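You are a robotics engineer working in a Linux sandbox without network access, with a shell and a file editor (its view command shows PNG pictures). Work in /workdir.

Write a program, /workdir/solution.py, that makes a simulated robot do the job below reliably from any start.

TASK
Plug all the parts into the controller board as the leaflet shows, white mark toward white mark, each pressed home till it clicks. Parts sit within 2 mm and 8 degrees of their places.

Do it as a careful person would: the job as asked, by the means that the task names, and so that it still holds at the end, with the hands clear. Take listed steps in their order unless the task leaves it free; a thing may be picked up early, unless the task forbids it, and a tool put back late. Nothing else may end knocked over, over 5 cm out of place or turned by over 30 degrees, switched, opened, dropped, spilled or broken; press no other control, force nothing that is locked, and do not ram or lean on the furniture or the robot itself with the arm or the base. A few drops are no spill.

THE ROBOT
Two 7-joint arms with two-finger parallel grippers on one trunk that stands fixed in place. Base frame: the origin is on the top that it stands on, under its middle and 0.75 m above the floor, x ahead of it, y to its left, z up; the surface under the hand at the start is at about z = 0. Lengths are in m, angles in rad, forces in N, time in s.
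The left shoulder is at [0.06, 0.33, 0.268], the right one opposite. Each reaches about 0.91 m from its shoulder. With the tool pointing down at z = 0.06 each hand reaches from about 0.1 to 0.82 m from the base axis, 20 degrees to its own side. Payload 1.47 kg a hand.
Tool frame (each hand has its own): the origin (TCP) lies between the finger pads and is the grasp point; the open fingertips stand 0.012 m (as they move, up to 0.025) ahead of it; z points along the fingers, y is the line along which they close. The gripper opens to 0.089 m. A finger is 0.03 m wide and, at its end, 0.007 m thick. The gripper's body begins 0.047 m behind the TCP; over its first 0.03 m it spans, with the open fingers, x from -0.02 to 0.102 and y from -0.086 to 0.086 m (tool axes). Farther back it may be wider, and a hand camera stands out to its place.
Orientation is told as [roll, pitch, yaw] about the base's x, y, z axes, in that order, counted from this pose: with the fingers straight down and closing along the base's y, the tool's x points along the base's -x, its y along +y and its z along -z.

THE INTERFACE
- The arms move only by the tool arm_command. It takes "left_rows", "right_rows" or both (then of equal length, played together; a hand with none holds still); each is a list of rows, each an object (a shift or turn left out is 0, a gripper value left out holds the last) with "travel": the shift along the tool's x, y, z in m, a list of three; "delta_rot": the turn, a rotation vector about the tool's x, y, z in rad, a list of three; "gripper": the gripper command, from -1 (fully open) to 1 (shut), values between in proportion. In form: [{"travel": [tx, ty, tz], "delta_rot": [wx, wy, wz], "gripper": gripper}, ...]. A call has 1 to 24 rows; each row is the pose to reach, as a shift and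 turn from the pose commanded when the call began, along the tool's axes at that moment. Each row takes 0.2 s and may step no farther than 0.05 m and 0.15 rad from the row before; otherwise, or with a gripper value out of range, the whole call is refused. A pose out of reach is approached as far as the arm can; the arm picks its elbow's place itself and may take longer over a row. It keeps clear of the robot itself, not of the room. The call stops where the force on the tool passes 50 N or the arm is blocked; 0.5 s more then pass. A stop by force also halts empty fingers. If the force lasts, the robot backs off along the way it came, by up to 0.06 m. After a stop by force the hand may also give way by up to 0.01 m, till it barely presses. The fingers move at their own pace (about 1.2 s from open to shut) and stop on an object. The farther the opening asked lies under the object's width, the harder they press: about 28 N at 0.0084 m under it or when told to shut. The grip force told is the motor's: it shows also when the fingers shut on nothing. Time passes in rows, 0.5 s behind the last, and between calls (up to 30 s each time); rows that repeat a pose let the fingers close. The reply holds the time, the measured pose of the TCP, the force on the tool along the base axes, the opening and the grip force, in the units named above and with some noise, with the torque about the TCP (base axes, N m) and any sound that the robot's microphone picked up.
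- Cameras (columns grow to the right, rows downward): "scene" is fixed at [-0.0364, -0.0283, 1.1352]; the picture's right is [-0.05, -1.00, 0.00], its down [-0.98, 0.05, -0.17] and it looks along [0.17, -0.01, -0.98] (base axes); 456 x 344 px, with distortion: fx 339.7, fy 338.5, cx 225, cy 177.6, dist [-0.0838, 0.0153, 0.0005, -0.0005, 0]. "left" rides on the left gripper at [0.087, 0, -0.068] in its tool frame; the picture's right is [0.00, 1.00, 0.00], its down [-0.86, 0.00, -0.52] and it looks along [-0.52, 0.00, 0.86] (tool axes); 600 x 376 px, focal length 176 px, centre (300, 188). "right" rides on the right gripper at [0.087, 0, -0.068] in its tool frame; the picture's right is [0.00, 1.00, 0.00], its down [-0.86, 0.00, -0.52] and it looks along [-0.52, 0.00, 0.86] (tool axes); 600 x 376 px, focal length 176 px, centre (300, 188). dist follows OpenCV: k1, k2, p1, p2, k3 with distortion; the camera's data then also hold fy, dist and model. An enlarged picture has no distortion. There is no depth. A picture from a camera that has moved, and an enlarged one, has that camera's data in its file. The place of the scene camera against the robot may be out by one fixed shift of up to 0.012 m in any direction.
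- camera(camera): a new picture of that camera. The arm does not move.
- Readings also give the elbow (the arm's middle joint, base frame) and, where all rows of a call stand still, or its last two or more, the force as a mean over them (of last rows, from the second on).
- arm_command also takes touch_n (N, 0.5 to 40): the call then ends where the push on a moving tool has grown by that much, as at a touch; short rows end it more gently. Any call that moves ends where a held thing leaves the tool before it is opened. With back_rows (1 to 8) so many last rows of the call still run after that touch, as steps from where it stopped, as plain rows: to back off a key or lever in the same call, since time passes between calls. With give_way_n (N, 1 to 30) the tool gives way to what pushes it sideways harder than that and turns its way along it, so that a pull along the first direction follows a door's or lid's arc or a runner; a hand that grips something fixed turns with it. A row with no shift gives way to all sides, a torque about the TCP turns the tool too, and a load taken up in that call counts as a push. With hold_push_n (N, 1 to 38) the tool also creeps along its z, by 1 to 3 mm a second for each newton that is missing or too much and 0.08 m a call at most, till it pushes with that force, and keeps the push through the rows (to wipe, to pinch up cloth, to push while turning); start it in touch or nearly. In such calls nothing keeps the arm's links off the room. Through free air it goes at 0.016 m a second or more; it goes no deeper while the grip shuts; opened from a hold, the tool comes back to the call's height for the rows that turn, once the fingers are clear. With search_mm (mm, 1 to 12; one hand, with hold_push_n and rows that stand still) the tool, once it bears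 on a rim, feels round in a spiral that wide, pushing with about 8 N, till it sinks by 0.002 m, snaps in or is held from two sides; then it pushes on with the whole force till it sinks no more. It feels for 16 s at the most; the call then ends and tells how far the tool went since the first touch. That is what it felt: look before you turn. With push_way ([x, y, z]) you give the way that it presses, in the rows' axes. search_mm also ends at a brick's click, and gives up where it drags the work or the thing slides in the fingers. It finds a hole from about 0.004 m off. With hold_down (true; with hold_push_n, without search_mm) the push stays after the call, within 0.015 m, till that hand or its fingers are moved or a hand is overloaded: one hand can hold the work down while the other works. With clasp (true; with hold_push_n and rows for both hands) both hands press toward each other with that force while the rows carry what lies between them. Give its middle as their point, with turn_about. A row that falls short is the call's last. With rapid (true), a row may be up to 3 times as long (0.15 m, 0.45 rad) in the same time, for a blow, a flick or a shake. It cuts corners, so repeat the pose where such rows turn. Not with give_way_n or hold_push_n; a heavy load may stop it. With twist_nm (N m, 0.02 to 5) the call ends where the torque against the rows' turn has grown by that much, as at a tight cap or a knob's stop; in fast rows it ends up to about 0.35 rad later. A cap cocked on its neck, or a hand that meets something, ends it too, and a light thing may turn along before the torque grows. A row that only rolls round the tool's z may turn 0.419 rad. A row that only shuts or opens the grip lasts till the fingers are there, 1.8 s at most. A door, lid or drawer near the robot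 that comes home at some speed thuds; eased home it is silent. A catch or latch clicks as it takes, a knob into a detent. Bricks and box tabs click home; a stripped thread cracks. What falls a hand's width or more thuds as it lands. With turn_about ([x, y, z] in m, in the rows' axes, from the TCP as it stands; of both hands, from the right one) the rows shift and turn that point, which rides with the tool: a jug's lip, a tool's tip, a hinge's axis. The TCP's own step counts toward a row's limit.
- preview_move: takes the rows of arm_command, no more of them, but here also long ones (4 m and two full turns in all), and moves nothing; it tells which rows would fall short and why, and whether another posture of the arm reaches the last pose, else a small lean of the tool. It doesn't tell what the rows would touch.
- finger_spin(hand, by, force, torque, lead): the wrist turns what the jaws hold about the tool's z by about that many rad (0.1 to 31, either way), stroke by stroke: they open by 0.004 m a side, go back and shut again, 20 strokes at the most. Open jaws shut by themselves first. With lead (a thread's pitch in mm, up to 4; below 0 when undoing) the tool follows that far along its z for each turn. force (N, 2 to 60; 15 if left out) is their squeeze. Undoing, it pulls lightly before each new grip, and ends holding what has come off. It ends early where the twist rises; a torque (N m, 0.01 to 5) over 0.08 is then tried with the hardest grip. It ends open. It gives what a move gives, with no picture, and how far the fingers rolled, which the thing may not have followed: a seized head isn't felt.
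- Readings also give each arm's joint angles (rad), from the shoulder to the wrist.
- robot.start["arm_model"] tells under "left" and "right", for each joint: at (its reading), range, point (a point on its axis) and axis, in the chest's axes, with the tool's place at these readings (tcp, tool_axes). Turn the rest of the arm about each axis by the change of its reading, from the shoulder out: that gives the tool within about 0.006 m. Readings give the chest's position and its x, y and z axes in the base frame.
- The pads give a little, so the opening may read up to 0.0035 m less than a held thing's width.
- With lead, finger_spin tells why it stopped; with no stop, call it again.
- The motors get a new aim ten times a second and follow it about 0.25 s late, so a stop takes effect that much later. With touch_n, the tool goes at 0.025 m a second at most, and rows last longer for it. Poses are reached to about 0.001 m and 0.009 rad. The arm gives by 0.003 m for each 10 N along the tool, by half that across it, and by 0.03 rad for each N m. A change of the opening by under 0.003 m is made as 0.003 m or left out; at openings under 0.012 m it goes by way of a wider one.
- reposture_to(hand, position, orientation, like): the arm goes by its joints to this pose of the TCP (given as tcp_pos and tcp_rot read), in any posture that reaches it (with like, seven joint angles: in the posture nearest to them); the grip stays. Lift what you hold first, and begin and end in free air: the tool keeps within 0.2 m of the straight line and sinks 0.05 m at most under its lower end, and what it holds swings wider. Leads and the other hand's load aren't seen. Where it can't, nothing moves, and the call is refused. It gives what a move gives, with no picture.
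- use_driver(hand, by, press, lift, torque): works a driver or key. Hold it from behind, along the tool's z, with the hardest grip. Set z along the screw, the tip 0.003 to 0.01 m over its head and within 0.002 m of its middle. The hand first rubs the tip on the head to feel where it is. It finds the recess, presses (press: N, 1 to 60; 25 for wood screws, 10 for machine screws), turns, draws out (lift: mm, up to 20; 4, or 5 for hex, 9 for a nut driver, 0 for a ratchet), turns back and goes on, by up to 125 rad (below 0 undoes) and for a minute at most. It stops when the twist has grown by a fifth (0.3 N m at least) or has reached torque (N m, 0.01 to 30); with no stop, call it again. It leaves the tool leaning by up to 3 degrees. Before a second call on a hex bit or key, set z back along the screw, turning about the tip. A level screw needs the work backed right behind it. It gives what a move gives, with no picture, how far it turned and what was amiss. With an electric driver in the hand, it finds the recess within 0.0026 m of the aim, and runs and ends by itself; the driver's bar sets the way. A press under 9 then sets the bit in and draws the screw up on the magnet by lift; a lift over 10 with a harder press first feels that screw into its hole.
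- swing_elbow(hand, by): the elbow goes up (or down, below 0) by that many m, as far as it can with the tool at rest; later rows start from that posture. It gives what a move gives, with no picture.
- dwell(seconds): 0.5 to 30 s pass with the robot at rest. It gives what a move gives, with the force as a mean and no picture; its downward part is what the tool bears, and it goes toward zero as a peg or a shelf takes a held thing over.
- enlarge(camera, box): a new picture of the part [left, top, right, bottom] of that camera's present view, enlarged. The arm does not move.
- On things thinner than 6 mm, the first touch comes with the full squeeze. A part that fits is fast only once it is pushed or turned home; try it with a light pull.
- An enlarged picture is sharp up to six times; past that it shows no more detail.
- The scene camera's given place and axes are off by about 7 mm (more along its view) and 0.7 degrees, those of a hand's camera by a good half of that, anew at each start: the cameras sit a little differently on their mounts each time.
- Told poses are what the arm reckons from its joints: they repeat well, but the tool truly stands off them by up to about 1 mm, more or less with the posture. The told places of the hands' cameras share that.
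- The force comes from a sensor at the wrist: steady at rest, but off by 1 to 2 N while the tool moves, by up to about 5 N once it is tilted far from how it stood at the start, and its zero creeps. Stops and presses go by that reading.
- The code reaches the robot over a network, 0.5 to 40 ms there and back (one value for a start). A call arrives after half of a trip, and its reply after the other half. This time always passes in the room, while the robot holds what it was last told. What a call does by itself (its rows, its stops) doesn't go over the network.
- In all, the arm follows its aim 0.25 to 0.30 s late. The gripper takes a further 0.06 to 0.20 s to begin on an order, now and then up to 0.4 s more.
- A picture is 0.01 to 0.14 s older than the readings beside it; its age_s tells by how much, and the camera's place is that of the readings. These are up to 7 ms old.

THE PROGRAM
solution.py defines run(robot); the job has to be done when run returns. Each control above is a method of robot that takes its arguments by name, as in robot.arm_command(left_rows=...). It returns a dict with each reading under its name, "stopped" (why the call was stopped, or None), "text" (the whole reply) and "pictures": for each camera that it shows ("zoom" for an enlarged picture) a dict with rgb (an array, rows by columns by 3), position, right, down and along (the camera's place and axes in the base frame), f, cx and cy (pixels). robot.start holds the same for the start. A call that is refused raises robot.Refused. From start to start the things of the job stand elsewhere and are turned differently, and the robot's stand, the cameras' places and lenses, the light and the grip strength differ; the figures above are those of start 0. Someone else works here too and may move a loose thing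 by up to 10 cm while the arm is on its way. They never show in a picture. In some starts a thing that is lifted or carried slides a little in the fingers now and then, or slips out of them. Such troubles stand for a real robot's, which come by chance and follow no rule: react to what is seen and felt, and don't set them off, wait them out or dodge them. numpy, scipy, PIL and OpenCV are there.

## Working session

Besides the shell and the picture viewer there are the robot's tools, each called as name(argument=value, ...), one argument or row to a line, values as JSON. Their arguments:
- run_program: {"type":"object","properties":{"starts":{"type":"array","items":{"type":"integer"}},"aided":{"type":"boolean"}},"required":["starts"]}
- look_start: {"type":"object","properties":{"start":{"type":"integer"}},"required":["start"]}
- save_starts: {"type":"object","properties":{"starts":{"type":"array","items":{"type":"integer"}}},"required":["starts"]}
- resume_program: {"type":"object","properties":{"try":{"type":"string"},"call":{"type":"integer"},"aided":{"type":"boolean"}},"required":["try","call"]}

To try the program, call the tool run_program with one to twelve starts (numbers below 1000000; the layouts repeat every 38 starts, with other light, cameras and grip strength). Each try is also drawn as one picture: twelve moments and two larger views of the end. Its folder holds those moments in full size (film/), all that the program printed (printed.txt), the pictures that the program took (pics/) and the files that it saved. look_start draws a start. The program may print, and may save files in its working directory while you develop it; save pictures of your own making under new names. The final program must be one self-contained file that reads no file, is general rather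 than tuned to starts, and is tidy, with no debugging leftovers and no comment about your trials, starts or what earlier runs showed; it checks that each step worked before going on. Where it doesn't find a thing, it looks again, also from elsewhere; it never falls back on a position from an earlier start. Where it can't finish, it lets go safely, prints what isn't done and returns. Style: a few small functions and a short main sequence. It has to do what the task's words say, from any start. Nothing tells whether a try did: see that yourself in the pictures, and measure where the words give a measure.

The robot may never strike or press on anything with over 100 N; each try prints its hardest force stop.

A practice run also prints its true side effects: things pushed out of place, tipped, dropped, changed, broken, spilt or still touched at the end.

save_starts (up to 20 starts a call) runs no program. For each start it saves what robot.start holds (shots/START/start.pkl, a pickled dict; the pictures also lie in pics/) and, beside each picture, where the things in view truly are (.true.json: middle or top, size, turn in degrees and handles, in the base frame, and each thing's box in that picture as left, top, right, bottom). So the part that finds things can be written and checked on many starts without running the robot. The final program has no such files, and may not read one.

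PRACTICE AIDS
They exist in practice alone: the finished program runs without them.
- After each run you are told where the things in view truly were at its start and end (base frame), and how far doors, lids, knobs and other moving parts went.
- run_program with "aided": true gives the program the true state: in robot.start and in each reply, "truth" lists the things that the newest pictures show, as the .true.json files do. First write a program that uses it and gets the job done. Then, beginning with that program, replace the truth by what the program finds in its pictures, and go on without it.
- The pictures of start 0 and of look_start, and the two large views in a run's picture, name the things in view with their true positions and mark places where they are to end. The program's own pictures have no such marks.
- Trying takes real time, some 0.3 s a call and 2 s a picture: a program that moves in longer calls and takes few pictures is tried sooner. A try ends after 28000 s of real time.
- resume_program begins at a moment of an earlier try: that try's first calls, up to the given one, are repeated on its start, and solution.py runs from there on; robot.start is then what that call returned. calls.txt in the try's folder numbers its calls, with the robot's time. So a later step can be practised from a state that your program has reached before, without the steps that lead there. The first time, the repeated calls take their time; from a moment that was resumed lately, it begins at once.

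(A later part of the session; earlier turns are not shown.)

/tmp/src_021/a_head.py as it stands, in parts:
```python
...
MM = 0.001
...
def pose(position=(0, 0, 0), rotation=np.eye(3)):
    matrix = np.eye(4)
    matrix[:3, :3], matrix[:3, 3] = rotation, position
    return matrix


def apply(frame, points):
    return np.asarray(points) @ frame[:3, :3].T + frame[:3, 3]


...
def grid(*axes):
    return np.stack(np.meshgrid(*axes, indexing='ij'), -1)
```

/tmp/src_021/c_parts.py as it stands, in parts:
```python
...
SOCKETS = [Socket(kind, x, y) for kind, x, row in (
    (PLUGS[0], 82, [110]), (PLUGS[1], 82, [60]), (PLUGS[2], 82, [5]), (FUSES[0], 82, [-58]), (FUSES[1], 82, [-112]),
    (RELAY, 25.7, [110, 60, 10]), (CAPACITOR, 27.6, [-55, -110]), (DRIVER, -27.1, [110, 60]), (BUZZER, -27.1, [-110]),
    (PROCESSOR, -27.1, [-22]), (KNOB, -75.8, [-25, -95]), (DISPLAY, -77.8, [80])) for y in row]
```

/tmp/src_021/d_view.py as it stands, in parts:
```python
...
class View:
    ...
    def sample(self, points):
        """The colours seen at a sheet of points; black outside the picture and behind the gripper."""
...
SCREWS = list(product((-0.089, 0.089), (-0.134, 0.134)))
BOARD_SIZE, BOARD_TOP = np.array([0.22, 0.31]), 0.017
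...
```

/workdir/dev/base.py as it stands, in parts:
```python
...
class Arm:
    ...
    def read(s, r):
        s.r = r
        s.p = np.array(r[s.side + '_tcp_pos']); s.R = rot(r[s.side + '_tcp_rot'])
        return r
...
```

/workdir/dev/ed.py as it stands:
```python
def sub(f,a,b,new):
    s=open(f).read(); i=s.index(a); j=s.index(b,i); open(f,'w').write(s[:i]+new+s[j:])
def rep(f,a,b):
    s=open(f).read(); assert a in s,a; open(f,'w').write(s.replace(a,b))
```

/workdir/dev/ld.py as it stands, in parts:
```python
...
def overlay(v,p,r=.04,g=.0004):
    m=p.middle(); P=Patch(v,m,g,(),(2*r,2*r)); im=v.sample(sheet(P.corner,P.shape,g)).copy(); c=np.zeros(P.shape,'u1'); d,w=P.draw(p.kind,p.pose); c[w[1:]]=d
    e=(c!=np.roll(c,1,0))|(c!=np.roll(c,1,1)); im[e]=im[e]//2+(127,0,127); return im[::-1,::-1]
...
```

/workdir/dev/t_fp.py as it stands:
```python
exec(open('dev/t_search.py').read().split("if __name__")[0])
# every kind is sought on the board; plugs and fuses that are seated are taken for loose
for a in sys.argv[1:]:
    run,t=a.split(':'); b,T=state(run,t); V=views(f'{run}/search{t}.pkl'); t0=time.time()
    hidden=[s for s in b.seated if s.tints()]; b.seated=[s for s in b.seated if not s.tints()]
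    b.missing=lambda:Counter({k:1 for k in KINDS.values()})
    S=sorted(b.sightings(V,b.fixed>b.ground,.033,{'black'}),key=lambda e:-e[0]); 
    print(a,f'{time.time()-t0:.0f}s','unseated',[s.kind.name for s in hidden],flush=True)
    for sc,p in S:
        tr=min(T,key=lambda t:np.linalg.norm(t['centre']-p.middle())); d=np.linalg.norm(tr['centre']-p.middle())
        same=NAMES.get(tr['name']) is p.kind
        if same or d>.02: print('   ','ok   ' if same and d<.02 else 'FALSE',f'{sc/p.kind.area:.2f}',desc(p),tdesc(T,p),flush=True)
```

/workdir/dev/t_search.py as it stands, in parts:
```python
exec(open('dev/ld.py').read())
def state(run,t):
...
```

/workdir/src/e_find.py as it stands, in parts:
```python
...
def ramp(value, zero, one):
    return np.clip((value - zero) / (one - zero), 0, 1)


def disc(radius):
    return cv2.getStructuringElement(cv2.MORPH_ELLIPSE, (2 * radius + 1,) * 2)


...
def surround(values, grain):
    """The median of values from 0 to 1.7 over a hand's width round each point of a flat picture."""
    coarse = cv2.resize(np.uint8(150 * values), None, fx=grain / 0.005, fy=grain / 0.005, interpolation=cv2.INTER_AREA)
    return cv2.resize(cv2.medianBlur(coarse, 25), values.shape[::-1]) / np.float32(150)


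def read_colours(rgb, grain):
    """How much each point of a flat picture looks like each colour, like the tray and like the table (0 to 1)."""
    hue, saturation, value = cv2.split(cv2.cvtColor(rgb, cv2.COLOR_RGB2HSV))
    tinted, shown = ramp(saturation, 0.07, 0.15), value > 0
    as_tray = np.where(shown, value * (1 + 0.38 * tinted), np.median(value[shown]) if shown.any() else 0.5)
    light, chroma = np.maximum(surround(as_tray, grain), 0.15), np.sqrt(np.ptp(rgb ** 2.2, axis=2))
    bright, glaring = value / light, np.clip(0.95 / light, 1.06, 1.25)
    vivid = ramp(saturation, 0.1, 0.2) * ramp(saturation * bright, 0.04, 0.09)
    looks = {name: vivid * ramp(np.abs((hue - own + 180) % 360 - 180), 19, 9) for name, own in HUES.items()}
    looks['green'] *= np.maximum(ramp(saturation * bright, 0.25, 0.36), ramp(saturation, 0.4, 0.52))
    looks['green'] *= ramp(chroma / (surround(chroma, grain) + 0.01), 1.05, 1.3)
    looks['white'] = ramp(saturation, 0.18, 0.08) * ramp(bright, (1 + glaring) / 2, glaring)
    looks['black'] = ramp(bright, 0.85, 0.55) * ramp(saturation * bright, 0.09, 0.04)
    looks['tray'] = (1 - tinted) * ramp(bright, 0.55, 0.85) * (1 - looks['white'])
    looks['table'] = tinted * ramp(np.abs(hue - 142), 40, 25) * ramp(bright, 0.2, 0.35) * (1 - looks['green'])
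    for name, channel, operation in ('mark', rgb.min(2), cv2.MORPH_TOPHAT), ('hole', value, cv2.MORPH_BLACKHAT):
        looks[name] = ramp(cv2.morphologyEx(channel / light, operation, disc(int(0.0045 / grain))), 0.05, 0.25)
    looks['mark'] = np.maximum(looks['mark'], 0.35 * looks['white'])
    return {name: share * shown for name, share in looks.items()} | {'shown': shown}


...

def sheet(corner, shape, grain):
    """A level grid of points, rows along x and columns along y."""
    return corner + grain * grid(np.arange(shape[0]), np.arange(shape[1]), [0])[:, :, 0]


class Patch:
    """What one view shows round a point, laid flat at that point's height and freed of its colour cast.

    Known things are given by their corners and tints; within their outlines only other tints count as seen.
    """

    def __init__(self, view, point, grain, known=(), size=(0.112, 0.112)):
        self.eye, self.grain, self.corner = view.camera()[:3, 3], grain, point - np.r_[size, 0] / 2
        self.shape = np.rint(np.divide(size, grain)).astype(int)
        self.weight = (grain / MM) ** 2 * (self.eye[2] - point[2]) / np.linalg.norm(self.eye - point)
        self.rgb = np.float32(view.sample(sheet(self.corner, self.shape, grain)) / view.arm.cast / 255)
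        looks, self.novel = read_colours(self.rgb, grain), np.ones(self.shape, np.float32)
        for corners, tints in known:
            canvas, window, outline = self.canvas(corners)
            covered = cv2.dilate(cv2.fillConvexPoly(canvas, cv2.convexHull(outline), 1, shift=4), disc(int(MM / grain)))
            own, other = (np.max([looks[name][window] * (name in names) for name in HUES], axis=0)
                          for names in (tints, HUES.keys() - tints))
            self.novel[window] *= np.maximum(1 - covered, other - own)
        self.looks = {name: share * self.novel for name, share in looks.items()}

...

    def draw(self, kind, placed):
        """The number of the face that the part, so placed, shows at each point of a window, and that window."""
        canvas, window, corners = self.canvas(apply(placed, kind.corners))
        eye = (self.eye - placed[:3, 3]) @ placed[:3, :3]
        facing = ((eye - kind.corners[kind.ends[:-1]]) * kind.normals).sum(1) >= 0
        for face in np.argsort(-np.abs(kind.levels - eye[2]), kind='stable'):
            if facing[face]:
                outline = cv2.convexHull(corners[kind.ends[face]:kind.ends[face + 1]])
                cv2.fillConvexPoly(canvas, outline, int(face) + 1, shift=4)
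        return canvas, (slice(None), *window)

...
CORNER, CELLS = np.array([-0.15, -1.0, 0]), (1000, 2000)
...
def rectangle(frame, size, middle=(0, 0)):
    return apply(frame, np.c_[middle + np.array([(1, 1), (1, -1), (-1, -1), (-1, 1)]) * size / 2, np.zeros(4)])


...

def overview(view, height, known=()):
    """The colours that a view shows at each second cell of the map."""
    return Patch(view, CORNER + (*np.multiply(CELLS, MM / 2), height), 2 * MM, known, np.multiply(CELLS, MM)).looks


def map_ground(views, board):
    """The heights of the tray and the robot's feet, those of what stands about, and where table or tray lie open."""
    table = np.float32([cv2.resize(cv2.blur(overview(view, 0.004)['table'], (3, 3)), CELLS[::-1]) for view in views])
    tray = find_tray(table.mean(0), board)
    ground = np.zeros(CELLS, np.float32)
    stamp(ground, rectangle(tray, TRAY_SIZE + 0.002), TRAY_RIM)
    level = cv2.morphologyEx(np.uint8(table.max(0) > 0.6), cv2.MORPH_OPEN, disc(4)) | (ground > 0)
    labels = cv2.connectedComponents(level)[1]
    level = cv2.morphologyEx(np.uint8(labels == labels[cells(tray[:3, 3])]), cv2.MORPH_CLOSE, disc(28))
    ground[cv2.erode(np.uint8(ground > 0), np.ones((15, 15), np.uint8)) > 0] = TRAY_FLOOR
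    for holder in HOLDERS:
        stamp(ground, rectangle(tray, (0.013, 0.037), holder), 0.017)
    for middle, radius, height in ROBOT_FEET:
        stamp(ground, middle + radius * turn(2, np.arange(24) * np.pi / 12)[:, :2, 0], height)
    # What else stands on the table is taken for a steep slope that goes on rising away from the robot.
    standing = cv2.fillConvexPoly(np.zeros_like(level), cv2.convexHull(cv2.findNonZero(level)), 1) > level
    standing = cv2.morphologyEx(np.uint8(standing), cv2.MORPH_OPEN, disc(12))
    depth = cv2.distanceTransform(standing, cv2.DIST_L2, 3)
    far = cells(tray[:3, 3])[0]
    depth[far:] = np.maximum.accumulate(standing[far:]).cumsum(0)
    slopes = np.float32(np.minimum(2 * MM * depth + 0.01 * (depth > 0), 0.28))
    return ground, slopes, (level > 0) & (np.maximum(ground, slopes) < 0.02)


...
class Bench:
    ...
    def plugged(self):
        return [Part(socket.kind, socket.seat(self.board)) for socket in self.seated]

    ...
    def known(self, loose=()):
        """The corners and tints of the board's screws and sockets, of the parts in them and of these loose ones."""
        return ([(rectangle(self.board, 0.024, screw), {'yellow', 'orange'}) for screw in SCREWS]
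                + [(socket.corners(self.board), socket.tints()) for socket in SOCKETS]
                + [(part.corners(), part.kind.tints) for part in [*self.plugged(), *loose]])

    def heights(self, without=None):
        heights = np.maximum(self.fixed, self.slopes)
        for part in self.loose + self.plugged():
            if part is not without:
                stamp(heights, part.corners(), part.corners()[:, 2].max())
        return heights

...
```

View /tmp/a.png

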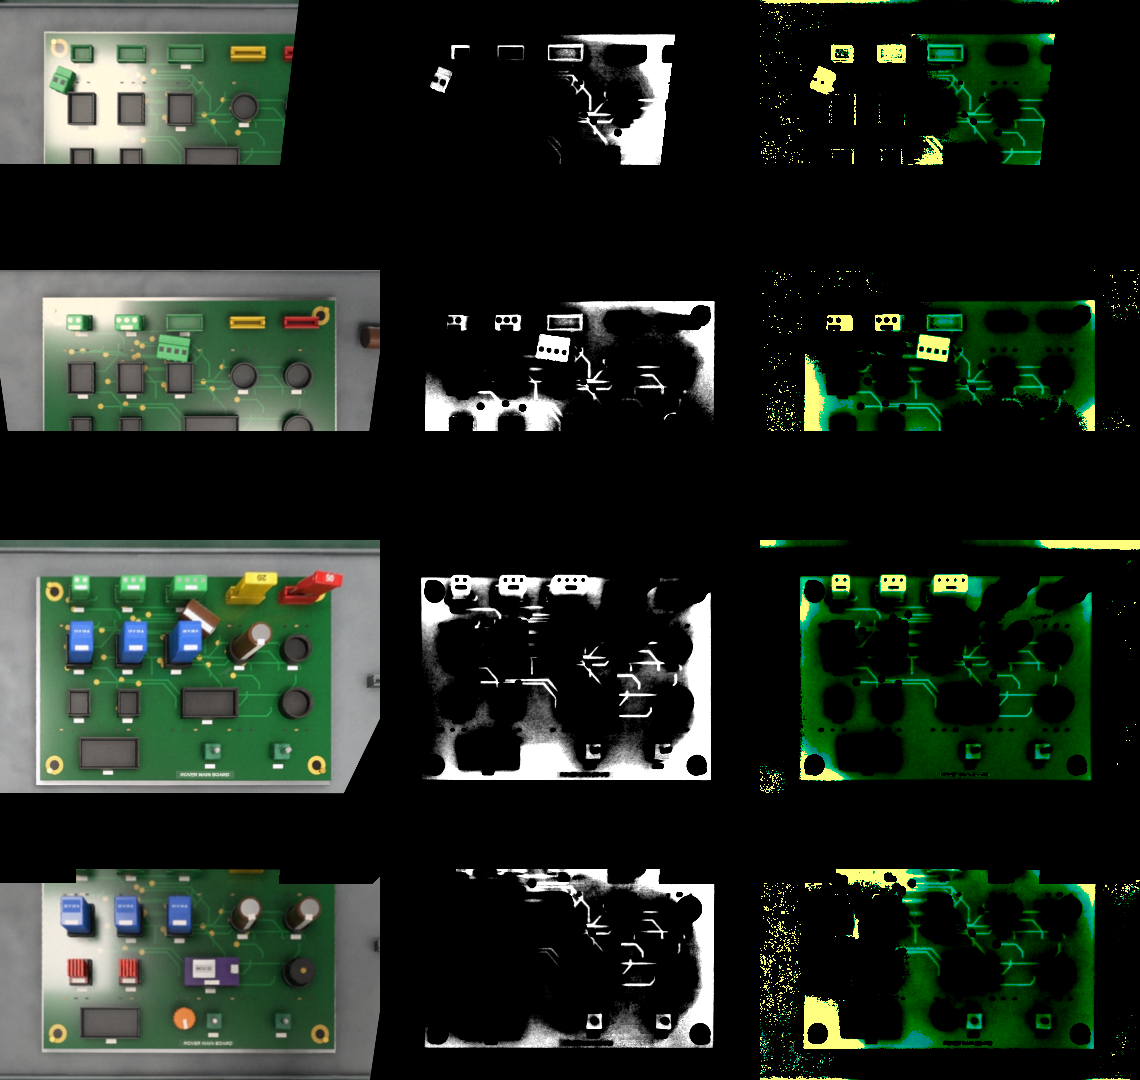

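```bash
cd /workdir && python - <<'EOF'
exec(open('dev/ed.py').read())
f='src/e_find.py'
rep(f,'''def read_colours(rgb, grain):
    """How much each point of a flat picture looks like each colour, like the tray and like the table (0 to 1)."""
''','''def chroma(rgb):
    """The strength of colours, which glare leaves as it is."""
    return np.sqrt(np.ptp(rgb ** 2.2, axis=-1))


def board_green(view, board):
    """The strength of the board's own green in a view."""
    rgb = view.sample(apply(board, sheet(np.r_[BOARD_SIZE, 0] / -2, BOARD_SIZE // 0.005, 0.005))) / view.arm.cast / 255
    greens = chroma(rgb)[(rgb.argmax(2) == 1) & (np.ptp(rgb, axis=2) > 0.1)]
    return np.median(greens) if len(greens) else 0


def read_colours(rgb, grain, backdrop):
    """How much each point of a flat picture looks like each colour, like the tray and like the table (0 to 1).

    Green counts only where it is stronger than what is round it and than that of a backdrop.
    """
''')
rep(f,'''    light, chroma = np.maximum(surround(as_tray, grain), 0.15), np.sqrt(np.ptp(rgb ** 2.2, axis=2))''','''    light, strength = np.maximum(surround(as_tray, grain), 0.15), chroma(rgb)''')
rep(f,'''ramp(chroma / (surround(chroma, grain) + 0.01), 1.05, 1.3)''','''ramp(strength / (np.maximum(surround(strength, grain), 1.1 * backdrop) + 0.01), 1.05, 1.3)''')
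rep(f,'''    Known things are given by their corners and tints; within their outlines only other tints count as seen.
    """

    def __init__(self, view, point, grain, known=(), size=(0.112, 0.112)):''','''    Within the outlines of known things, only other tints than their own count as seen.
    """

    def __init__(self, view, point, grain, known, size=(0.112, 0.112)):''')
rep(f,'''        looks, self.novel = read_colours(self.rgb, grain), np.ones(self.shape, np.float32)
        for corners, tints in known:
            canvas, window, outline = self.canvas(corners)
            covered = cv2.dilate(cv2.fillConvexPoly(canvas, cv2.convexHull(outline), 1, shift=4), disc(int(MM / grain)))
''','''        backdrop, self.novel = np.zeros(self.shape, np.float32), np.ones(self.shape, np.float32)
        covered, window = self.cover(rectangle(known.board, BOARD_SIZE))
        backdrop[window] = covered * board_green(view, known.board)
        looks = read_colours(self.rgb, grain, backdrop)
        for corners, tints in known.things:
            covered, window = self.cover(corners)
''')
rep(f,'''    def draw(self, kind, placed):''','''    def cover(self, points):
        """Which cells of a window lie within the outline of some points or just beside it, and that window."""
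        canvas, window, outline = self.canvas(points)
        return cv2.dilate(cv2.fillConvexPoly(canvas, cv2.convexHull(outline), 1, shift=4), disc(int(MM / self.grain))), window

    def draw(self, kind, placed):''')
rep(f,'''def sheet(corner, shape, grain):
    """A level grid of points, rows along x and columns along y."""
    return corner + grain * grid(np.arange(shape[0]), np.arange(shape[1]), [0])[:, :, 0]
''','''# The board's pose, and the corners and tints of the things that are known to be there.
Known = namedtuple('Known', 'board things')
''')
rep('src/a_head.py','''    return np.stack(np.meshgrid(*axes, indexing='ij'), -1)
''','''    return np.stack(np.meshgrid(*axes, indexing='ij'), -1)


def sheet(corner, shape, grain):
    """A level grid of points, rows along x and columns along y."""
    return corner + grain * grid(np.arange(shape[0]), np.arange(shape[1]), [0])[:, :, 0]
''')
rep(f,'def overview(view, height, known=()):','def overview(view, height, known):')
rep(f,'''    table = np.float32([cv2.resize(cv2.blur(overview(view, 0.004)['table'], (3, 3)), CELLS[::-1]) for view in views])
''','''    table = [overview(view, 0.004, Known(board, []))['table'] for view in views]
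    table = np.float32([cv2.resize(cv2.blur(share, (3, 3)), CELLS[::-1]) for share in table])
''')
sub(f,'''        """The corners and tints of the board's screws''','''    def heights(''','''        """The board with its screws and sockets, the parts in them and these loose ones."""
        return Known(self.board, [(rectangle(self.board, 0.024, screw), {'yellow', 'orange'}) for screw in SCREWS]
                     + [(socket.corners(self.board), socket.tints()) for socket in SOCKETS]
                     + [(part.corners(), part.kind.tints) for part in [*self.plugged(), *loose]])

''')
rep('dev/ld.py','Patch(v,m,g,(),(2*r,2*r))','Patch(v,m,g,Known(pose((9,9,0)),[]),(2*r,2*r))')
EOF
(timeout 560 python dev/t_fp.py 022_start3:731 022_start3:3205 021_start21:436 021_start21:632 > /tmp/fp1.txt 2>&1 &); timeout 560 python dev/t_fp.py 021_start21:150 022_start30:1536 022_start30:2619 022_start7:532 022_start7:708 > /tmp/fp2.txt 2>&1; cat /tmp/fp1.txt /tmp/fp2.txt
```

```text
022_start3:731 17s unseated ['2-way plug', '3-way plug', '4-way plug', 'yellow fuse']
    ok    1.36 yellow fu [412.7  63.1  35.2] tilt 2 dir -1 up z m 112 | yellow plug- err [ 0.7  1.1 -0.8] yaw 90.0 tilt 0
    ok    1.12 red fuse  [403.6   7.8  42. ] tilt 3 dir -180 up z m 78 | red plug-in  err [-4.4 -3.2  1. ] yaw -85.0 tilt 25
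    ok    0.74 4-way plu [409.1 126.6  33. ] tilt 88 dir 0 up x m 6 | four-way ter err [-2.9  1.6 -0. ] yaw -90.0 tilt 0
    ok    0.82 3-way plu [412.8 181.1  30.1] tilt 90 dir 88 up y m 14 | three-way te err [ 0.8  1.1 -2.9] yaw -90.0 tilt 0
022_start3:3205 37s unseated ['2-way plug', '3-way plug', '4-way plug', 'yellow fuse']
    ok    1.89 yellow fu [412.   63.2  35.5] tilt 0 dir 180 up z m 133 | yellow plug- err [-0.   1.2 -0.5] yaw 90.0 tilt 0
    ok    1.54 red fuse  [408.6   5.9  40.5] tilt 9 dir 175 up z m 80 | red plug-in  err [-1.4  0.9 -0.5] yaw -90.0 tilt 13
    ok    0.98 4-way plu [408.  125.6  33.6] tilt 89 dir 1 up x m 23 | four-way ter err [-4.   0.6  0.6] yaw -90.0 tilt 0
    ok    0.99 3-way plu [411.6 180.8  30. ] tilt 91 dir 91 up y m 6 | three-way te err [ 0.6  0.8 -3. ] yaw -90.0 tilt 0
    ok    0.61 2-way plu [407.4 232.2  34.2] tilt 90 dir -6 up y m 3 | two-way term err [-3.6  2.2  1.2] yaw -90.0 tilt 0
021_start21:436 15s unseated ['2-way plug']
    ok    1.67 3-way plu [391.3 163.3  26.9] tilt 88 dir -86 up x m 59 | three-way te err [ 0.3 -1.7 -2.1] yaw -175.0 tilt 90
    ok    0.44 2-way plu [413.7 228.6  28.9] tilt 0 dir -0 up z m 0 | two-way term err [ 1.7 -1.4 -4.1] yaw -90.0 tilt 0
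021_start21:632 16s unseated ['2-way plug', '3-way plug']
    ok    1.62 4-way plu [386.8 136.   23. ] tilt 90 dir 172 up x m 242 | four-way ter err [ 0.8 -1.  -2. ] yaw -98.0 tilt 90
    ok    0.77 3-way plu [412.3 179.9  28.8] tilt 2 dir 0 up z m 38 | three-way te err [ 1.3 -1.1 -4.2] yaw -90.0 tilt 0
021_start21:150 6s unseated []
    ok    1.67 2-way plu [384.7 247.1  23.7] tilt 89 dir 158 up x m 119 | two-way term err [ 0.7 -0.9 -1.3] yaw -111.0 tilt 90
022_start30:1536 27s unseated ['2-way plug', '3-way plug', '4-way plug', 'yellow fuse', 'red fuse']
    ok    1.25 capacitor [ 333.4 -212.8   27.6] tilt 88 dir -136 up x m 25 | smoothing ca err [-1.6  0.2 -1.4] yaw -46.0 tilt 90
    ok    1.51 yellow fu [ 409.5 -237.8   34.8] tilt 1 dir 0 up z m 105 | yellow plug- err [-0.5  1.2 -1.2] yaw 90.0 tilt 0
    ok    1.08 red fuse  [ 410.2 -292.2   33.4] tilt 0 dir 1 up z m 78 | red plug-in  err [ 0.2  0.8 -2.6] yaw 90.0 tilt 1
    ok    0.76 4-way plu [ 405.2 -174.1   33. ] tilt 88 dir 0 up x m 16 | four-way ter err [-4.8  1.9 -0. ] yaw -90.0 tilt 0
    ok    0.76 3-way plu [ 409.6 -119.1   29. ] tilt 89 dir 94 up y m 11 | three-way te err [-0.4  1.9 -4. ] yaw -90.0 tilt 0
022_start30:2619 34s unseated ['2-way plug', '3-way plug', '4-way plug', 'yellow fuse', 'red fuse']
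    ok    1.75 knob      [ 253.  -174.4   26. ] tilt 0 dir 9 up z m 131 | orange point err [-1.   0.6 -1. ] yaw -81.0 tilt 0
    FALSE 0.42 3-way plu [230.8 -54.3  28.1] tilt 83 dir -174 up y m 18 | motor driver err [-70.2  15.7  -3.9] yaw -90.0 tilt 0
022_start7:532 19s unseated ['2-way plug', '3-way plug', '4-way plug', 'yellow fuse']
    ok    2.41 red fuse  [ 383.  -268.9   21.1] tilt 90 dir 14 up x m 335 | red plug-in  err [ 0.   0.1 -0.9] yaw 104.0 tilt 88
    ok    1.39 yellow fu [ 412.6 -237.1   35.1] tilt 2 dir -0 up z m 114 | yellow plug- err [ 0.6  0.9 -0.9] yaw 90.0 tilt 1
    ok    0.73 4-way plu [ 408.7 -174.3   33.7] tilt 87 dir 1 up x m 8 | four-way ter err [-3.3  0.7  0.7] yaw -90.0 tilt 0
    ok    0.81 3-way plu [ 412.7 -118.3   28.9] tilt 90 dir 92 up y m 5 | three-way te err [ 0.7  1.7 -4.1] yaw -90.0 tilt 0
022_start7:708 22s unseated ['2-way plug', '3-way plug', '4-way plug', 'yellow fuse', 'red fuse']
    ok    1.76 yellow fu [ 412.2 -238.4   33.8] tilt 1 dir -2 up z m 91 | yellow plug- err [ 1.2 -0.4 -2.2] yaw 90.0 tilt 1
    ok    1.01 4-way plu [ 407.7 -174.4   33.8] tilt 90 dir -0 up x m 23 | four-way ter err [-4.3  0.6  0.8] yaw -90.0 tilt 0
    ok    0.97 3-way plu [ 408.2 -119.6   32.9] tilt 90 dir 0 up x m 6 | three-way te err [-3.8  0.4 -0.1] yaw -90.0 tilt 0
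    ok    0.74 2-way plu [408.  -68.9  34.3] tilt 88 dir -1 up y m 0 | two-way term err [-4.   1.1  1.3] yaw -90.0 tilt 0
    FALSE 0.44 yellow fu [ 354.5 -168.4   21.3] tilt 87 dir 180 up x m 13 | four-way ter err [-57.5   6.6 -11.7] yaw -90.0 tilt 0
```

```bash
cd /workdir && wc -l src/*.py && cat src/g_arm.py
```

```text
   72 src/a_head.py
   48 src/b_kin.py
  137 src/c_parts.py
  125 src/d_view.py
  425 src/e_find.py
  252 src/f_plan.py
  234 src/g_arm.py
  239 src/h_job.py
 1532 total
# ---------------------------------------------------------------- moving an arm

# Where a part is tried on its socket, in steps of a little more than the lead-in's width.
TRIALS = [(0, 0), (-1, 0), (0, -1), (1, 0), (0, 1), (-1, -1), (1, -1), (1, 1), (-1, 1), (0, 0)]


class Trouble(Exception):
    """A step did not go as planned."""


class Lost(Trouble):
    """Something is not where it was last seen, so the table has to be mapped anew."""


class Barred(Trouble):
    """An arm can't get to a pose; the arguments are the arm and that pose."""


class Arm:
    """One arm with its hand and its camera; it keeps the points of what it holds, and whether it has heard a click."""

    def __init__(self, robot, side):
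        self.robot, self.side, self.sign = robot, side, SIDES[side]
        self.mount, self.cast, self.load, self.clicked = np.eye(4), None, [], False
        self.home = viewpoint((0.2, 0.6 * self.sign, 0.47), 0.6 * self.sign, 0.2)
        self.note(robot.start)
        picture = robot.start['pictures'][side]
        self.lens = View(self, picture, picture['rgb'])
        self.eye = np.linalg.inv(self.tool) @ self.lens.told

    def note(self, reply):
        rotation = Rotation.from_euler('xyz', reply[f'{self.side}_tcp_rot']).as_matrix() @ DOWN
        self.tool = pose(reply[f'{self.side}_tcp_pos'], rotation)
        self.joints, self.width = np.array(reply[f'{self.side}_joint angles']), reply[f'{self.side}_grip_width']
        self.clicked |= 'snap' in reply['text']
        if len(self.load) and ('left the tool' in reply['text'] or self.empty()):
            self.load = []
            raise Trouble('a part has slipped out of the fingers')
        return reply['stopped']

    def empty(self):
        return self.width < 0.004

    def parked(self):
        return close(self.tool, self.home, 0.02, 0.2)

    def hovers(self, tool):
        return close(self.tool, raised(tool, HOVER), 0.02, 0.3)

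    def rows(self, target, stride=0.03):
        """The rows of a straight move."""
        change = np.linalg.inv(self.tool) @ target
        shift, spin = change[:3, 3], rotvec(change[:3, :3])
        count = min(int(max(np.linalg.norm(shift) / stride, np.linalg.norm(spin) / 0.1)) + 1, 24)
        return [{'travel': (shift * share).tolist(), 'delta_rot': (spin * share).tolist()}
                for share in np.arange(1, count + 1) / count]

    def command(self, rows, **options):
        return self.note(self.robot.arm_command(**{f'{self.side}_rows': rows}, **options))

    def move(self, target, stride=0.03, **options):
        return self.command(self.rows(target, stride), **options)

    def reaches(self, target):
        return 'fall short' not in self.robot.preview_move(**{f'{self.side}_rows': self.rows(target)})['text']

    def grip(self, opening):
        return self.command([{'gripper': 1 - 2 * min(opening / OPEN, 1)}])

    def spread(self, opening):
        if not len(self.load) and abs(opening - self.width) > 0.004:
            self.grip(opening)

    def rest(self, seconds=0.5):
        return self.note(self.robot.dwell(seconds=seconds))

    def route(self, room, tool, lift, refused):
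        """Postures that lead through free air to so far over a pose, ending in one that suits going down to it."""
        def untried(joints):
            return all(np.abs(joints - other).max() > 0.3 for other in refused)

        def best(target, near, pull=20):
            joints = np.reshape(list(filter(untried, room.postures(self.side, target))), (-1, 7))
            return list(joints[np.argsort(strain(joints, near) + pull * np.abs(joints - near).max(1))[:1]])

        def cost(start, end):
            stops = pieces(self.side, start, end)
            if not (all(map(untried, stops)) and room.passable(self.side, start, end, points, [self.joints, goal])):
                return np.inf
            tcp = forward(self.side, np.linspace(start, end, 8))[2]
            detour = np.linalg.norm(tcp - self.tool[:3, 3], axis=1) + np.linalg.norm(tcp - target[:3, 3], axis=1)
            risk = len(self.load) and 30 * (detour.mean() - np.linalg.norm((target - self.tool)[:3, 3]))
            return (len(stops) + np.abs(end - start).max()) * (1 + risk)

        def level(share, height):
            joints = self.joints + share * (goal - self.joints)
            return best(raised(pose((self.tool + share * (target - self.tool))[:3, 3], forward(self.side, joints)[3]), height), joints)

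        points, target = np.vstack([BODY, fingers(self.width), *self.load]), raised(tool, lift)
        while (len(refused) < 8 and room.above(room.near, apply(target, points)) > 0
               and (goals := [joints for low in best(tool, self.joints, 0) for joints in best(target, low)])):
            goal = goals[0]
            over = [joints for near, low in ((self.joints, self.tool), (goal, target))
                    for height in (0.06, 0.15) for joints in best(raised(low, height), near)]
            between = [joints for share in (0.25, 0.5, 0.75) for joints in level(share, 0.03) if len(self.load)]
            drawn_in = [joints + share * (tucked(self.side, joints) - joints)
                        for joints in np.linspace(self.joints, goal, 3) for share in (0.15, 0.4, 1)]
            nodes = [self.joints, *over, *between, *drawn_in, goal]
            costs = [[cost(start, end) if i < j else 0 for j, end in enumerate(nodes)] for i, start in enumerate(nodes)]
            _, before = dijkstra(costs, directed=False, indices=0, return_predecessors=True)
            path = [len(nodes) - 1]
            while path[0] > 0:
                path.insert(0, before[path[0]])
            if path[0] == 0:
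                return [joints for i, j in pairwise(path) for joints in pieces(self.side, nodes[i], nodes[j])]
            refused.append(goal)
        raise Barred(self, tool)

    def travel(self, room, tool, lift=0, opening=OPEN):
        """Go by the joints to a pose, or to so far over it; an empty hand has an opening there."""
        self.spread(min(opening, self.width))
        refused = []
        while True:
            stops = self.route(room, tool, lift, refused)
            try:
                for joints in stops:
                    self.reposture(joints, raised(tool, lift) if joints is stops[-1] else None)
                return self.spread(opening)
            except self.robot.Refused:
                refused.append(joints)
                if len(refused) % 3 == 0 and self.joints[3] > 2.6:
                    self.unfold(room)

    def unfold(self, room):
        """Take the hand a little up and away from the shoulder, if there is room."""
        outward = (self.tool[:3, 3] - SHOULDER[self.side]) * (1, 1, 0)
        target = pose(0.07 * outward / np.linalg.norm(outward) + 0.04 * UP) @ self.tool
        if room.gaps(target, self.width)[1] > 0.05:
            self.move(target, touch_n=7)

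    def reposture(self, joints, tool=None, halvings=3):
        """Go to a posture, by halves if the robot refuses to make the move in one."""
        tool = pose(*forward(self.side, joints)[2:]) if tool is None else tool
        angles = Rotation.from_matrix(tool[:3, :3] @ DOWN).as_euler('xyz')
        try:
            reply = self.robot.reposture_to(hand=self.side, position=tool[:3, 3].tolist(), orientation=angles.tolist(), like=joints.tolist())
        except self.robot.Refused:
            if not (halvings and len(self.load)):
                raise
            self.reposture((self.joints + joints) / 2, None, halvings - 1)
            return self.reposture(joints, tool, halvings - 1)
        if self.note(reply):
            raise Lost(reply['stopped'])

    def enlarged(self, left, top, zoom):
        height, width = np.floor_divide(self.lens.rgb.shape[:2], zoom)
        box = [int(edge) for edge in (left, top, left + width, top + height)]
        return self.robot.enlarge(camera=self.side, box=box)['pictures']['zoom']

    def look(self, point, zoom):
        """An enlarged view round a point."""
        self.rest()
        self.lens.told, size = self.tool @ self.eye, np.array(self.lens.rgb.shape[1::-1])
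        picture = self.enlarged(*np.clip(self.lens.project(point) - size / zoom / 2, 0, size - size // zoom), zoom)
        return View(self, picture, picture['rgb'])

    def scan(self, zoom, rows):
        """A sharp wide view, put together from rows of enlarged pictures that are brought to one exposure."""
        def evened(tile, row, column):
            gain = whole[row * height:(row + 1) * height, column * width:(column + 1) * width].mean((0, 1)) / tile.mean((0, 1))
            return np.uint8(np.minimum(tile * gain, 255))

        self.rest(0.7)
        whole = self.robot.camera(camera=self.side)['pictures'][self.side]['rgb']
        height, width = np.floor_divide(whole.shape[:2], zoom)
        tiles = [[self.enlarged(column * width, row * height, zoom) for column in range(zoom)] for row in range(rows)]
        return View(self, tiles[0][0], np.vstack([np.hstack([evened(tile['rgb'], i, j) for j, tile in enumerate(row)])
                                                  for i, row in enumerate(tiles)]))

    def height_over(self, tool):
        return (self.tool - tool)[2, 3]

    def push(self, force):
        """Push straight down with a force, giving way to the sides."""
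        self.command([{}] * 10, hold_push_n=force, push_way=(-self.tool[2, :3]).tolist(), give_way_n=1)

    def push_home(self, *forces):
        """Push with one force after the other till the click comes, and ease off."""
        for force in forces:
            if not self.clicked:
                self.push(force)
        self.push(3)

    def caught(self):
        """Whether the held part stays where it is when the hand goes a little forward and back."""
        start, ends = self.tool, []
        for shift in (0.0025, -0.0025):
            self.move(pose((shift, 0, 0)) @ start, 0.001, touch_n=5)
            ends.append(self.tool[0, 3])
        self.move(start)
        return np.ptp(ends) < 0.0025

    def insert(self, tool, depth):
        """Try the held part on and round a socket of this depth till it sinks in, and push it; tell whether it is in."""
        for _ in range(2):
            if self.move(raised(tool, depth + 0.004), touch_n=5):
                break
            self.rest()
        if self.height_over(tool) > depth + 0.008:
            raise Lost('something is in the way')
        sunk = 0.62 * depth
        for aim in (pose((x * 1.6 * MM, y * 1.6 * MM, 0)) @ tool for x, y in TRIALS):
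            self.move(pose((*aim[:2, 3], self.tool[2, 3] - MM), tool[:3, :3]), touch_n=5)
            self.move(raised(aim, -0.003), 0.0015, touch_n=4)
            self.push(14)
            if self.clicked or self.height_over(tool) < sunk:
                self.push_home(27)
                if self.clicked or self.caught():
                    return True
            sunk = max(sunk, self.height_over(tool) - 1.8 * MM)
            self.rise(tool[2, 3] + depth + 0.01)
        return False

    def rise(self, height):
        """Go straight up to a height."""
        self.move(raised(self.tool, max(height - self.tool[2, 3], 0)))

    def let_go(self):
        """Open the fingers a little and rise clear."""
        self.load = []
        self.grip(self.width + 2 * PLAY)
        self.rise(self.tool[2, 3] + HOVER)
```

```bash
cd /workdir && cat src/h_job.py
```

```text
# ---------------------------------------------------------------- the job

class Job:
    """Both arms, what they know of the table, and the sockets that are done."""

    def __init__(self, robot):
        self.arms = [Arm(robot, side) for side in SIDES]
        self.seated, self.barred, self.denied, self.places, self.bench, self.stale = [], [], [], [], None, True
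        self.lookouts, self.mishaps = cycle([(0.31, 0.4), (0.25, 0.3), (0.35, 0.5)]), 0

    def bring(self, arm, tool, lift=0, opening=OPEN):
        """Get the other arm out of the way and this one to a pose, or to so far over it."""
        room = Room(self.bench.heights() if self.bench else np.zeros(CELLS, np.float32))
        for other in self.arms:
            if other is not arm and not other.parked():
                other.travel(room, other.home)
        if arm:
            arm.travel(room, tool, lift, opening)

    def view_board(self, arm, ahead, middle):
        """A wide view from so far ahead over the board, which is thought to lie at that y, and its pose in that view."""
        for x, y in ((ahead, 0.1), (0.28, -0.1), (0.25, 0.25), (0.22, 0)):
            self.bring(arm, viewpoint((x, middle + y * arm.sign, 0.45), 0, 0.33))
            view = arm.scan(4, 3)
            if (board := find_board(view, find_marks(view, 0.2))) is not None:
                return view, raised(board, BOARD_TOP - board[2, 3])
        raise Lost('the board is not in sight')

    def calibrate(self, arm, overview, board):
        """Learn how the arm's camera sits and tints; give the board's pose as it then shows."""
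        views = [overview]
        for x, y, yaw, pitch in ((-0.12, 0, 0, 0), (-0.08, -0.07, 1.57, 0.1), (-0.08, 0.07, -1.57, 0.1)):
            self.bring(arm, viewpoint(apply(board, (x, y * arm.sign, 0.19)), yaw * arm.sign, pitch))
            views.append(arm.scan(2, 2))
        if (board := calibrate(arm, views, board)) is None:
            raise Lost("the board's marks are not clear")
        arm.cast = white_balance(overview, board)
        return board

    def survey(self):
        """Map the table and find the loose parts, each time from other places."""
        views, board = [], self.bench.board if self.bench else np.eye(4)
        ahead, aside = next(self.lookouts)
        for arm in self.arms:
            view, board = self.view_board(arm, ahead, board[1, 3])
            if arm.cast is None:
                board = self.calibrate(arm, view, board)
            self.bring(arm, viewpoint((ahead, board[1, 3] + aside * arm.sign, 0.45), 0, 0.33))
            views += [view, arm.scan(4, 3)]
        self.bench, self.barred, self.stale = Bench(*map_ground(views, board), board, self.seated), [], False
        self.bench.seek(views)
        self.suspect(board[:3, 3])

    def suspect(self, point):
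        """Note the places where missing parts are to be sought: round a point first, then all over the table."""
        places = grid([0.08, 0.32, 0.56], self.bench.board[1, 3] + np.array([-0.38, 0, 0.38]), [0.02]).reshape(-1, 3)
        self.places = [np.r_[point[:2], 0.02], *sorted(places, key=lambda place: np.linalg.norm(place - point))]

    def search(self, point):
        """Look for the missing parts round a point, from three sides."""
        arm, views = self.arms[int(point[1] < 0)], []
        for back, aside in ((0.13, -0.13), (0.02, 0), (0.13, 0.13)):
            x = np.clip(point[0] - back, 0.2, 0.45)
            with suppress(Barred):
                self.bring(arm, viewpoint((x, point[1] + aside, 0.38), 0, 0.35 - np.arctan2(point[0] - x, 0.36)))
                views.append(arm.look(point, 3))
                self.follow_board(sight_board(views[-1], self.bench.board, point))
        if len(views) > 1:
            self.bench.seek(views)

    def follow_board(self, board):
        """Take the board to be where it was just seen; if it has moved far, the rest of the map is stale."""
        if board is not None:
            self.stale |= not close(self.bench.board, board, 0.01, 0.1)
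            self.bench.place(board)

    def examine(self, arm, part):
        """Look closely at a part from where the arm is, and from other sides in doubt or after mishaps."""
        sides = iter(np.arctan2(-arm.tool[0, 1], arm.tool[1, 1]) + np.pi * np.array([1, 0.5, -0.5, 0.25, -0.25]))
        while self.bench.inspect(part, arm.look(part.middle(), 3)):
            for yaw in sides if self.bench.doubtful(part) or part.looks < min(self.mishaps, 3) else []:
                with suppress(Barred):
                    self.bring(arm, viewpoint(part.middle() + turn(2, yaw) @ (-0.13, 0, 0.18), yaw, 0))
                    break
            else:
                return
        self.bench.loose.remove(part)
        self.stale |= not any(map(part.near, self.denied))
        self.denied.append(part)
        raise Trouble(f'the {part.kind.name} is not where it seemed to be')

    def take(self, part, grip, exactly):
        """Come down round a part and close on it, if need be exactly as planned; give the grip as it has turned out."""
        arm, tool = grip.arm, part.pose @ np.linalg.inv(grip.hold)
        part.patches, part.looks = [], 0
        if not arm.reaches(tool):
            raise Barred(arm, tool)
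        arm.command([row | {'gripper': 1 - 2 * (grip.width + 2 * PLAY) / OPEN} for row in arm.rows(raised(tool, HOVER))])
        arm.move(tool, touch_n=7)
        if down := arm.height_over(tool) < 0.004:
            arm.grip(0)
        if not down or arm.empty() or exactly and abs(arm.width - grip.width) > 0.003:
            arm.let_go()
            self.barred += [(arm, tool)] * (self.mishaps > 0)
            raise Trouble(f'the {part.kind.name} was not gripped')
        self.bench.loose.remove(part)
        hold = pose((np.linalg.inv(arm.tool) @ tool)[:3, 3] * (1, 0, 1)) @ grip.hold
        arm.load = apply(hold, part.kind.corners)
        return grip._replace(hold=hold)

    def set_down(self, kind, grip, goal):
        """Carry the held part to a place and let go of it there."""
        arm, tool = grip.arm, goal @ np.linalg.inv(grip.hold)
        self.bring(arm, tool, HOVER)
        if not arm.reaches(tool):
            raise Barred(arm, tool)
        arm.move(raised(tool, -MM), touch_n=5)
        arm.let_go()
        self.bench.loose.append(Part(kind, goal))

    def sight(self, arm, point):
        """The board's pose as the arm's camera shows it near a point; if the marks are hidden, from nearer the robot."""
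        for step_back in (0, 0.06, 0.06):
            if step_back:
                with suppress(Barred):
                    self.bring(arm, pose((-step_back, 0, step_back / 2)) @ arm.tool)
            seen = sight_board(arm.look(point, 2), self.bench.board, point)
            if seen is not None or (seen := sight_board(arm.scan(3, 3), self.bench.board, point)) is not None:
                return seen
        raise Lost('the board is not where it was')

    def plug_in(self, socket, grip, seat):
        """Carry the held part to its socket and push it home."""
        arm, board = grip.arm, self.bench.board
        self.bring(arm, seat @ np.linalg.inv(grip.hold), HOVER)
        self.follow_board(self.sight(arm, seat[:3, 3]))
        seat = self.bench.board @ np.linalg.inv(board) @ seat
        tool = seat @ np.linalg.inv(grip.hold)
        if not close(self.bench.board, board, 0.01, 0.1):
            return self.plug_in(socket, grip, seat)
        if not arm.hovers(tool):
            self.bring(arm, tool, HOVER)
        if not arm.reaches(tool):
            raise Barred(arm, tool)
        if not arm.insert(tool, socket.kind.rim - socket.kind.foot):
            self.barred.append((arm, tool))
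            raise Trouble(f'the {socket.kind.name} did not go in')
        off_seat = pose((arm.tool - tool)[:3, 3] * (1, 1, 0))
        arm.let_go()
        if not arm.clicked:
            self.press(arm, socket.kind, off_seat @ seat)

    def press(self, arm, kind, seat):
        """Press a part that sits in its socket harder than the grip can, with the shut fingertips."""
        top = raised(seat, kind.size[2] + reach(0))
        tool = min((top @ pose(rotation=turn(2, yaw) @ DOWN) for yaw in np.arange(4) * np.pi / 2),
                   key=lambda tool: strain(inverse(arm.side, tool), arm.joints).min(initial=np.inf))
        self.bring(arm, tool, 0.04, opening=0)
        arm.move(raised(tool, 0.01), touch_n=5)
        if arm.move(raised(tool, -0.003), 0.0015, touch_n=4) and arm.height_over(tool) < 0.006:
            arm.push_home(20, 30, 38, 38)
        arm.rise(tool[2, 3] + HOVER)
        if not arm.clicked:
            raise Trouble(f'the {kind.name} did not click')

    def put_back(self, part, grip):
        """After a failed step, return a part that is still held, or else lower it where it is; get the hand clear."""
        arm = grip.arm
        with suppress(Trouble):
            arm.rise(0.13)
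            if len(arm.load):
                return self.set_down(part.kind, grip, part.pose)
        self.suspect(arm.tool[:3, 3])
        with suppress(Trouble):
            if len(arm.load):
                arm.move(raised(arm.tool, 0.02 - arm.tool[2, 3]), touch_n=5)
                arm.let_go()
        arm.rise(0.13)

    def choose(self, socket):
        """A part for a socket, first one that has fallen on the board, and the next step with it."""
        def rank(part):
            return not self.bench.on_board(part.middle()), flips(part.kind, part.pose), not part.looks

        for part in sorted((part for part in self.bench.loose if part.kind is socket.kind), key=rank):
            if step := Planner(self.bench, self.arms, part, socket, self.barred).plan():
                return part, step
        raise Lost(f'no {socket.kind.name} is in sight and in reach')

    def advance(self, socket):
        """Do the next thing toward filling a socket: look at a part, set it down better, or plug it in."""
        part, step = self.choose(socket)
        arm, tool = step.grip.arm, part.pose @ np.linalg.inv(step.grip.hold)
        if not (part.looks and arm.hovers(tool)):
            self.bring(arm, tool, HOVER, step.grip.opening)
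            return self.examine(arm, part)
        grip = self.take(part, step.grip, step.seats)
        try:
            arm.move(raised(tool, HOVER))
            self.plug_in(socket, grip, step.goal) if step.seats else self.set_down(part.kind, grip, step.goal)
        except Trouble:
            self.put_back(part, grip)
            raise

    def fill(self, socket):
        """Work on a socket till its part has clicked, looking over the table again whenever something is amiss."""
        surveys = self.mishaps = 0
        for _ in range(80):
            try:
                if self.stale:
                    surveys += 1
                    self.survey()
                elif self.places and self.bench.missing():
                    self.search(self.places.pop(0))
                else:
                    self.advance(socket)
            except Barred as trouble:
                self.barred.append(trouble.args)
            except Trouble as trouble:
                print(trouble)
                self.mishaps += 1
                self.stale |= isinstance(trouble, Lost)
            for arm in self.arms:
                if arm.clicked:
                    arm.clicked = False
                    return self.seated.append(socket)
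            if self.stale and surveys == 5 or self.mishaps == 15:
                return


def run(robot):
    job = Job(robot)
    for socket in 2 * SOCKETS:
        if socket not in job.seated:
            job.fill(socket)
    with suppress(Trouble):
        job.bring(None, None)
    if left_over := [socket.kind.name for socket in SOCKETS if socket not in job.seated]:
        print('Not plugged in:', ', '.join(left_over))
```

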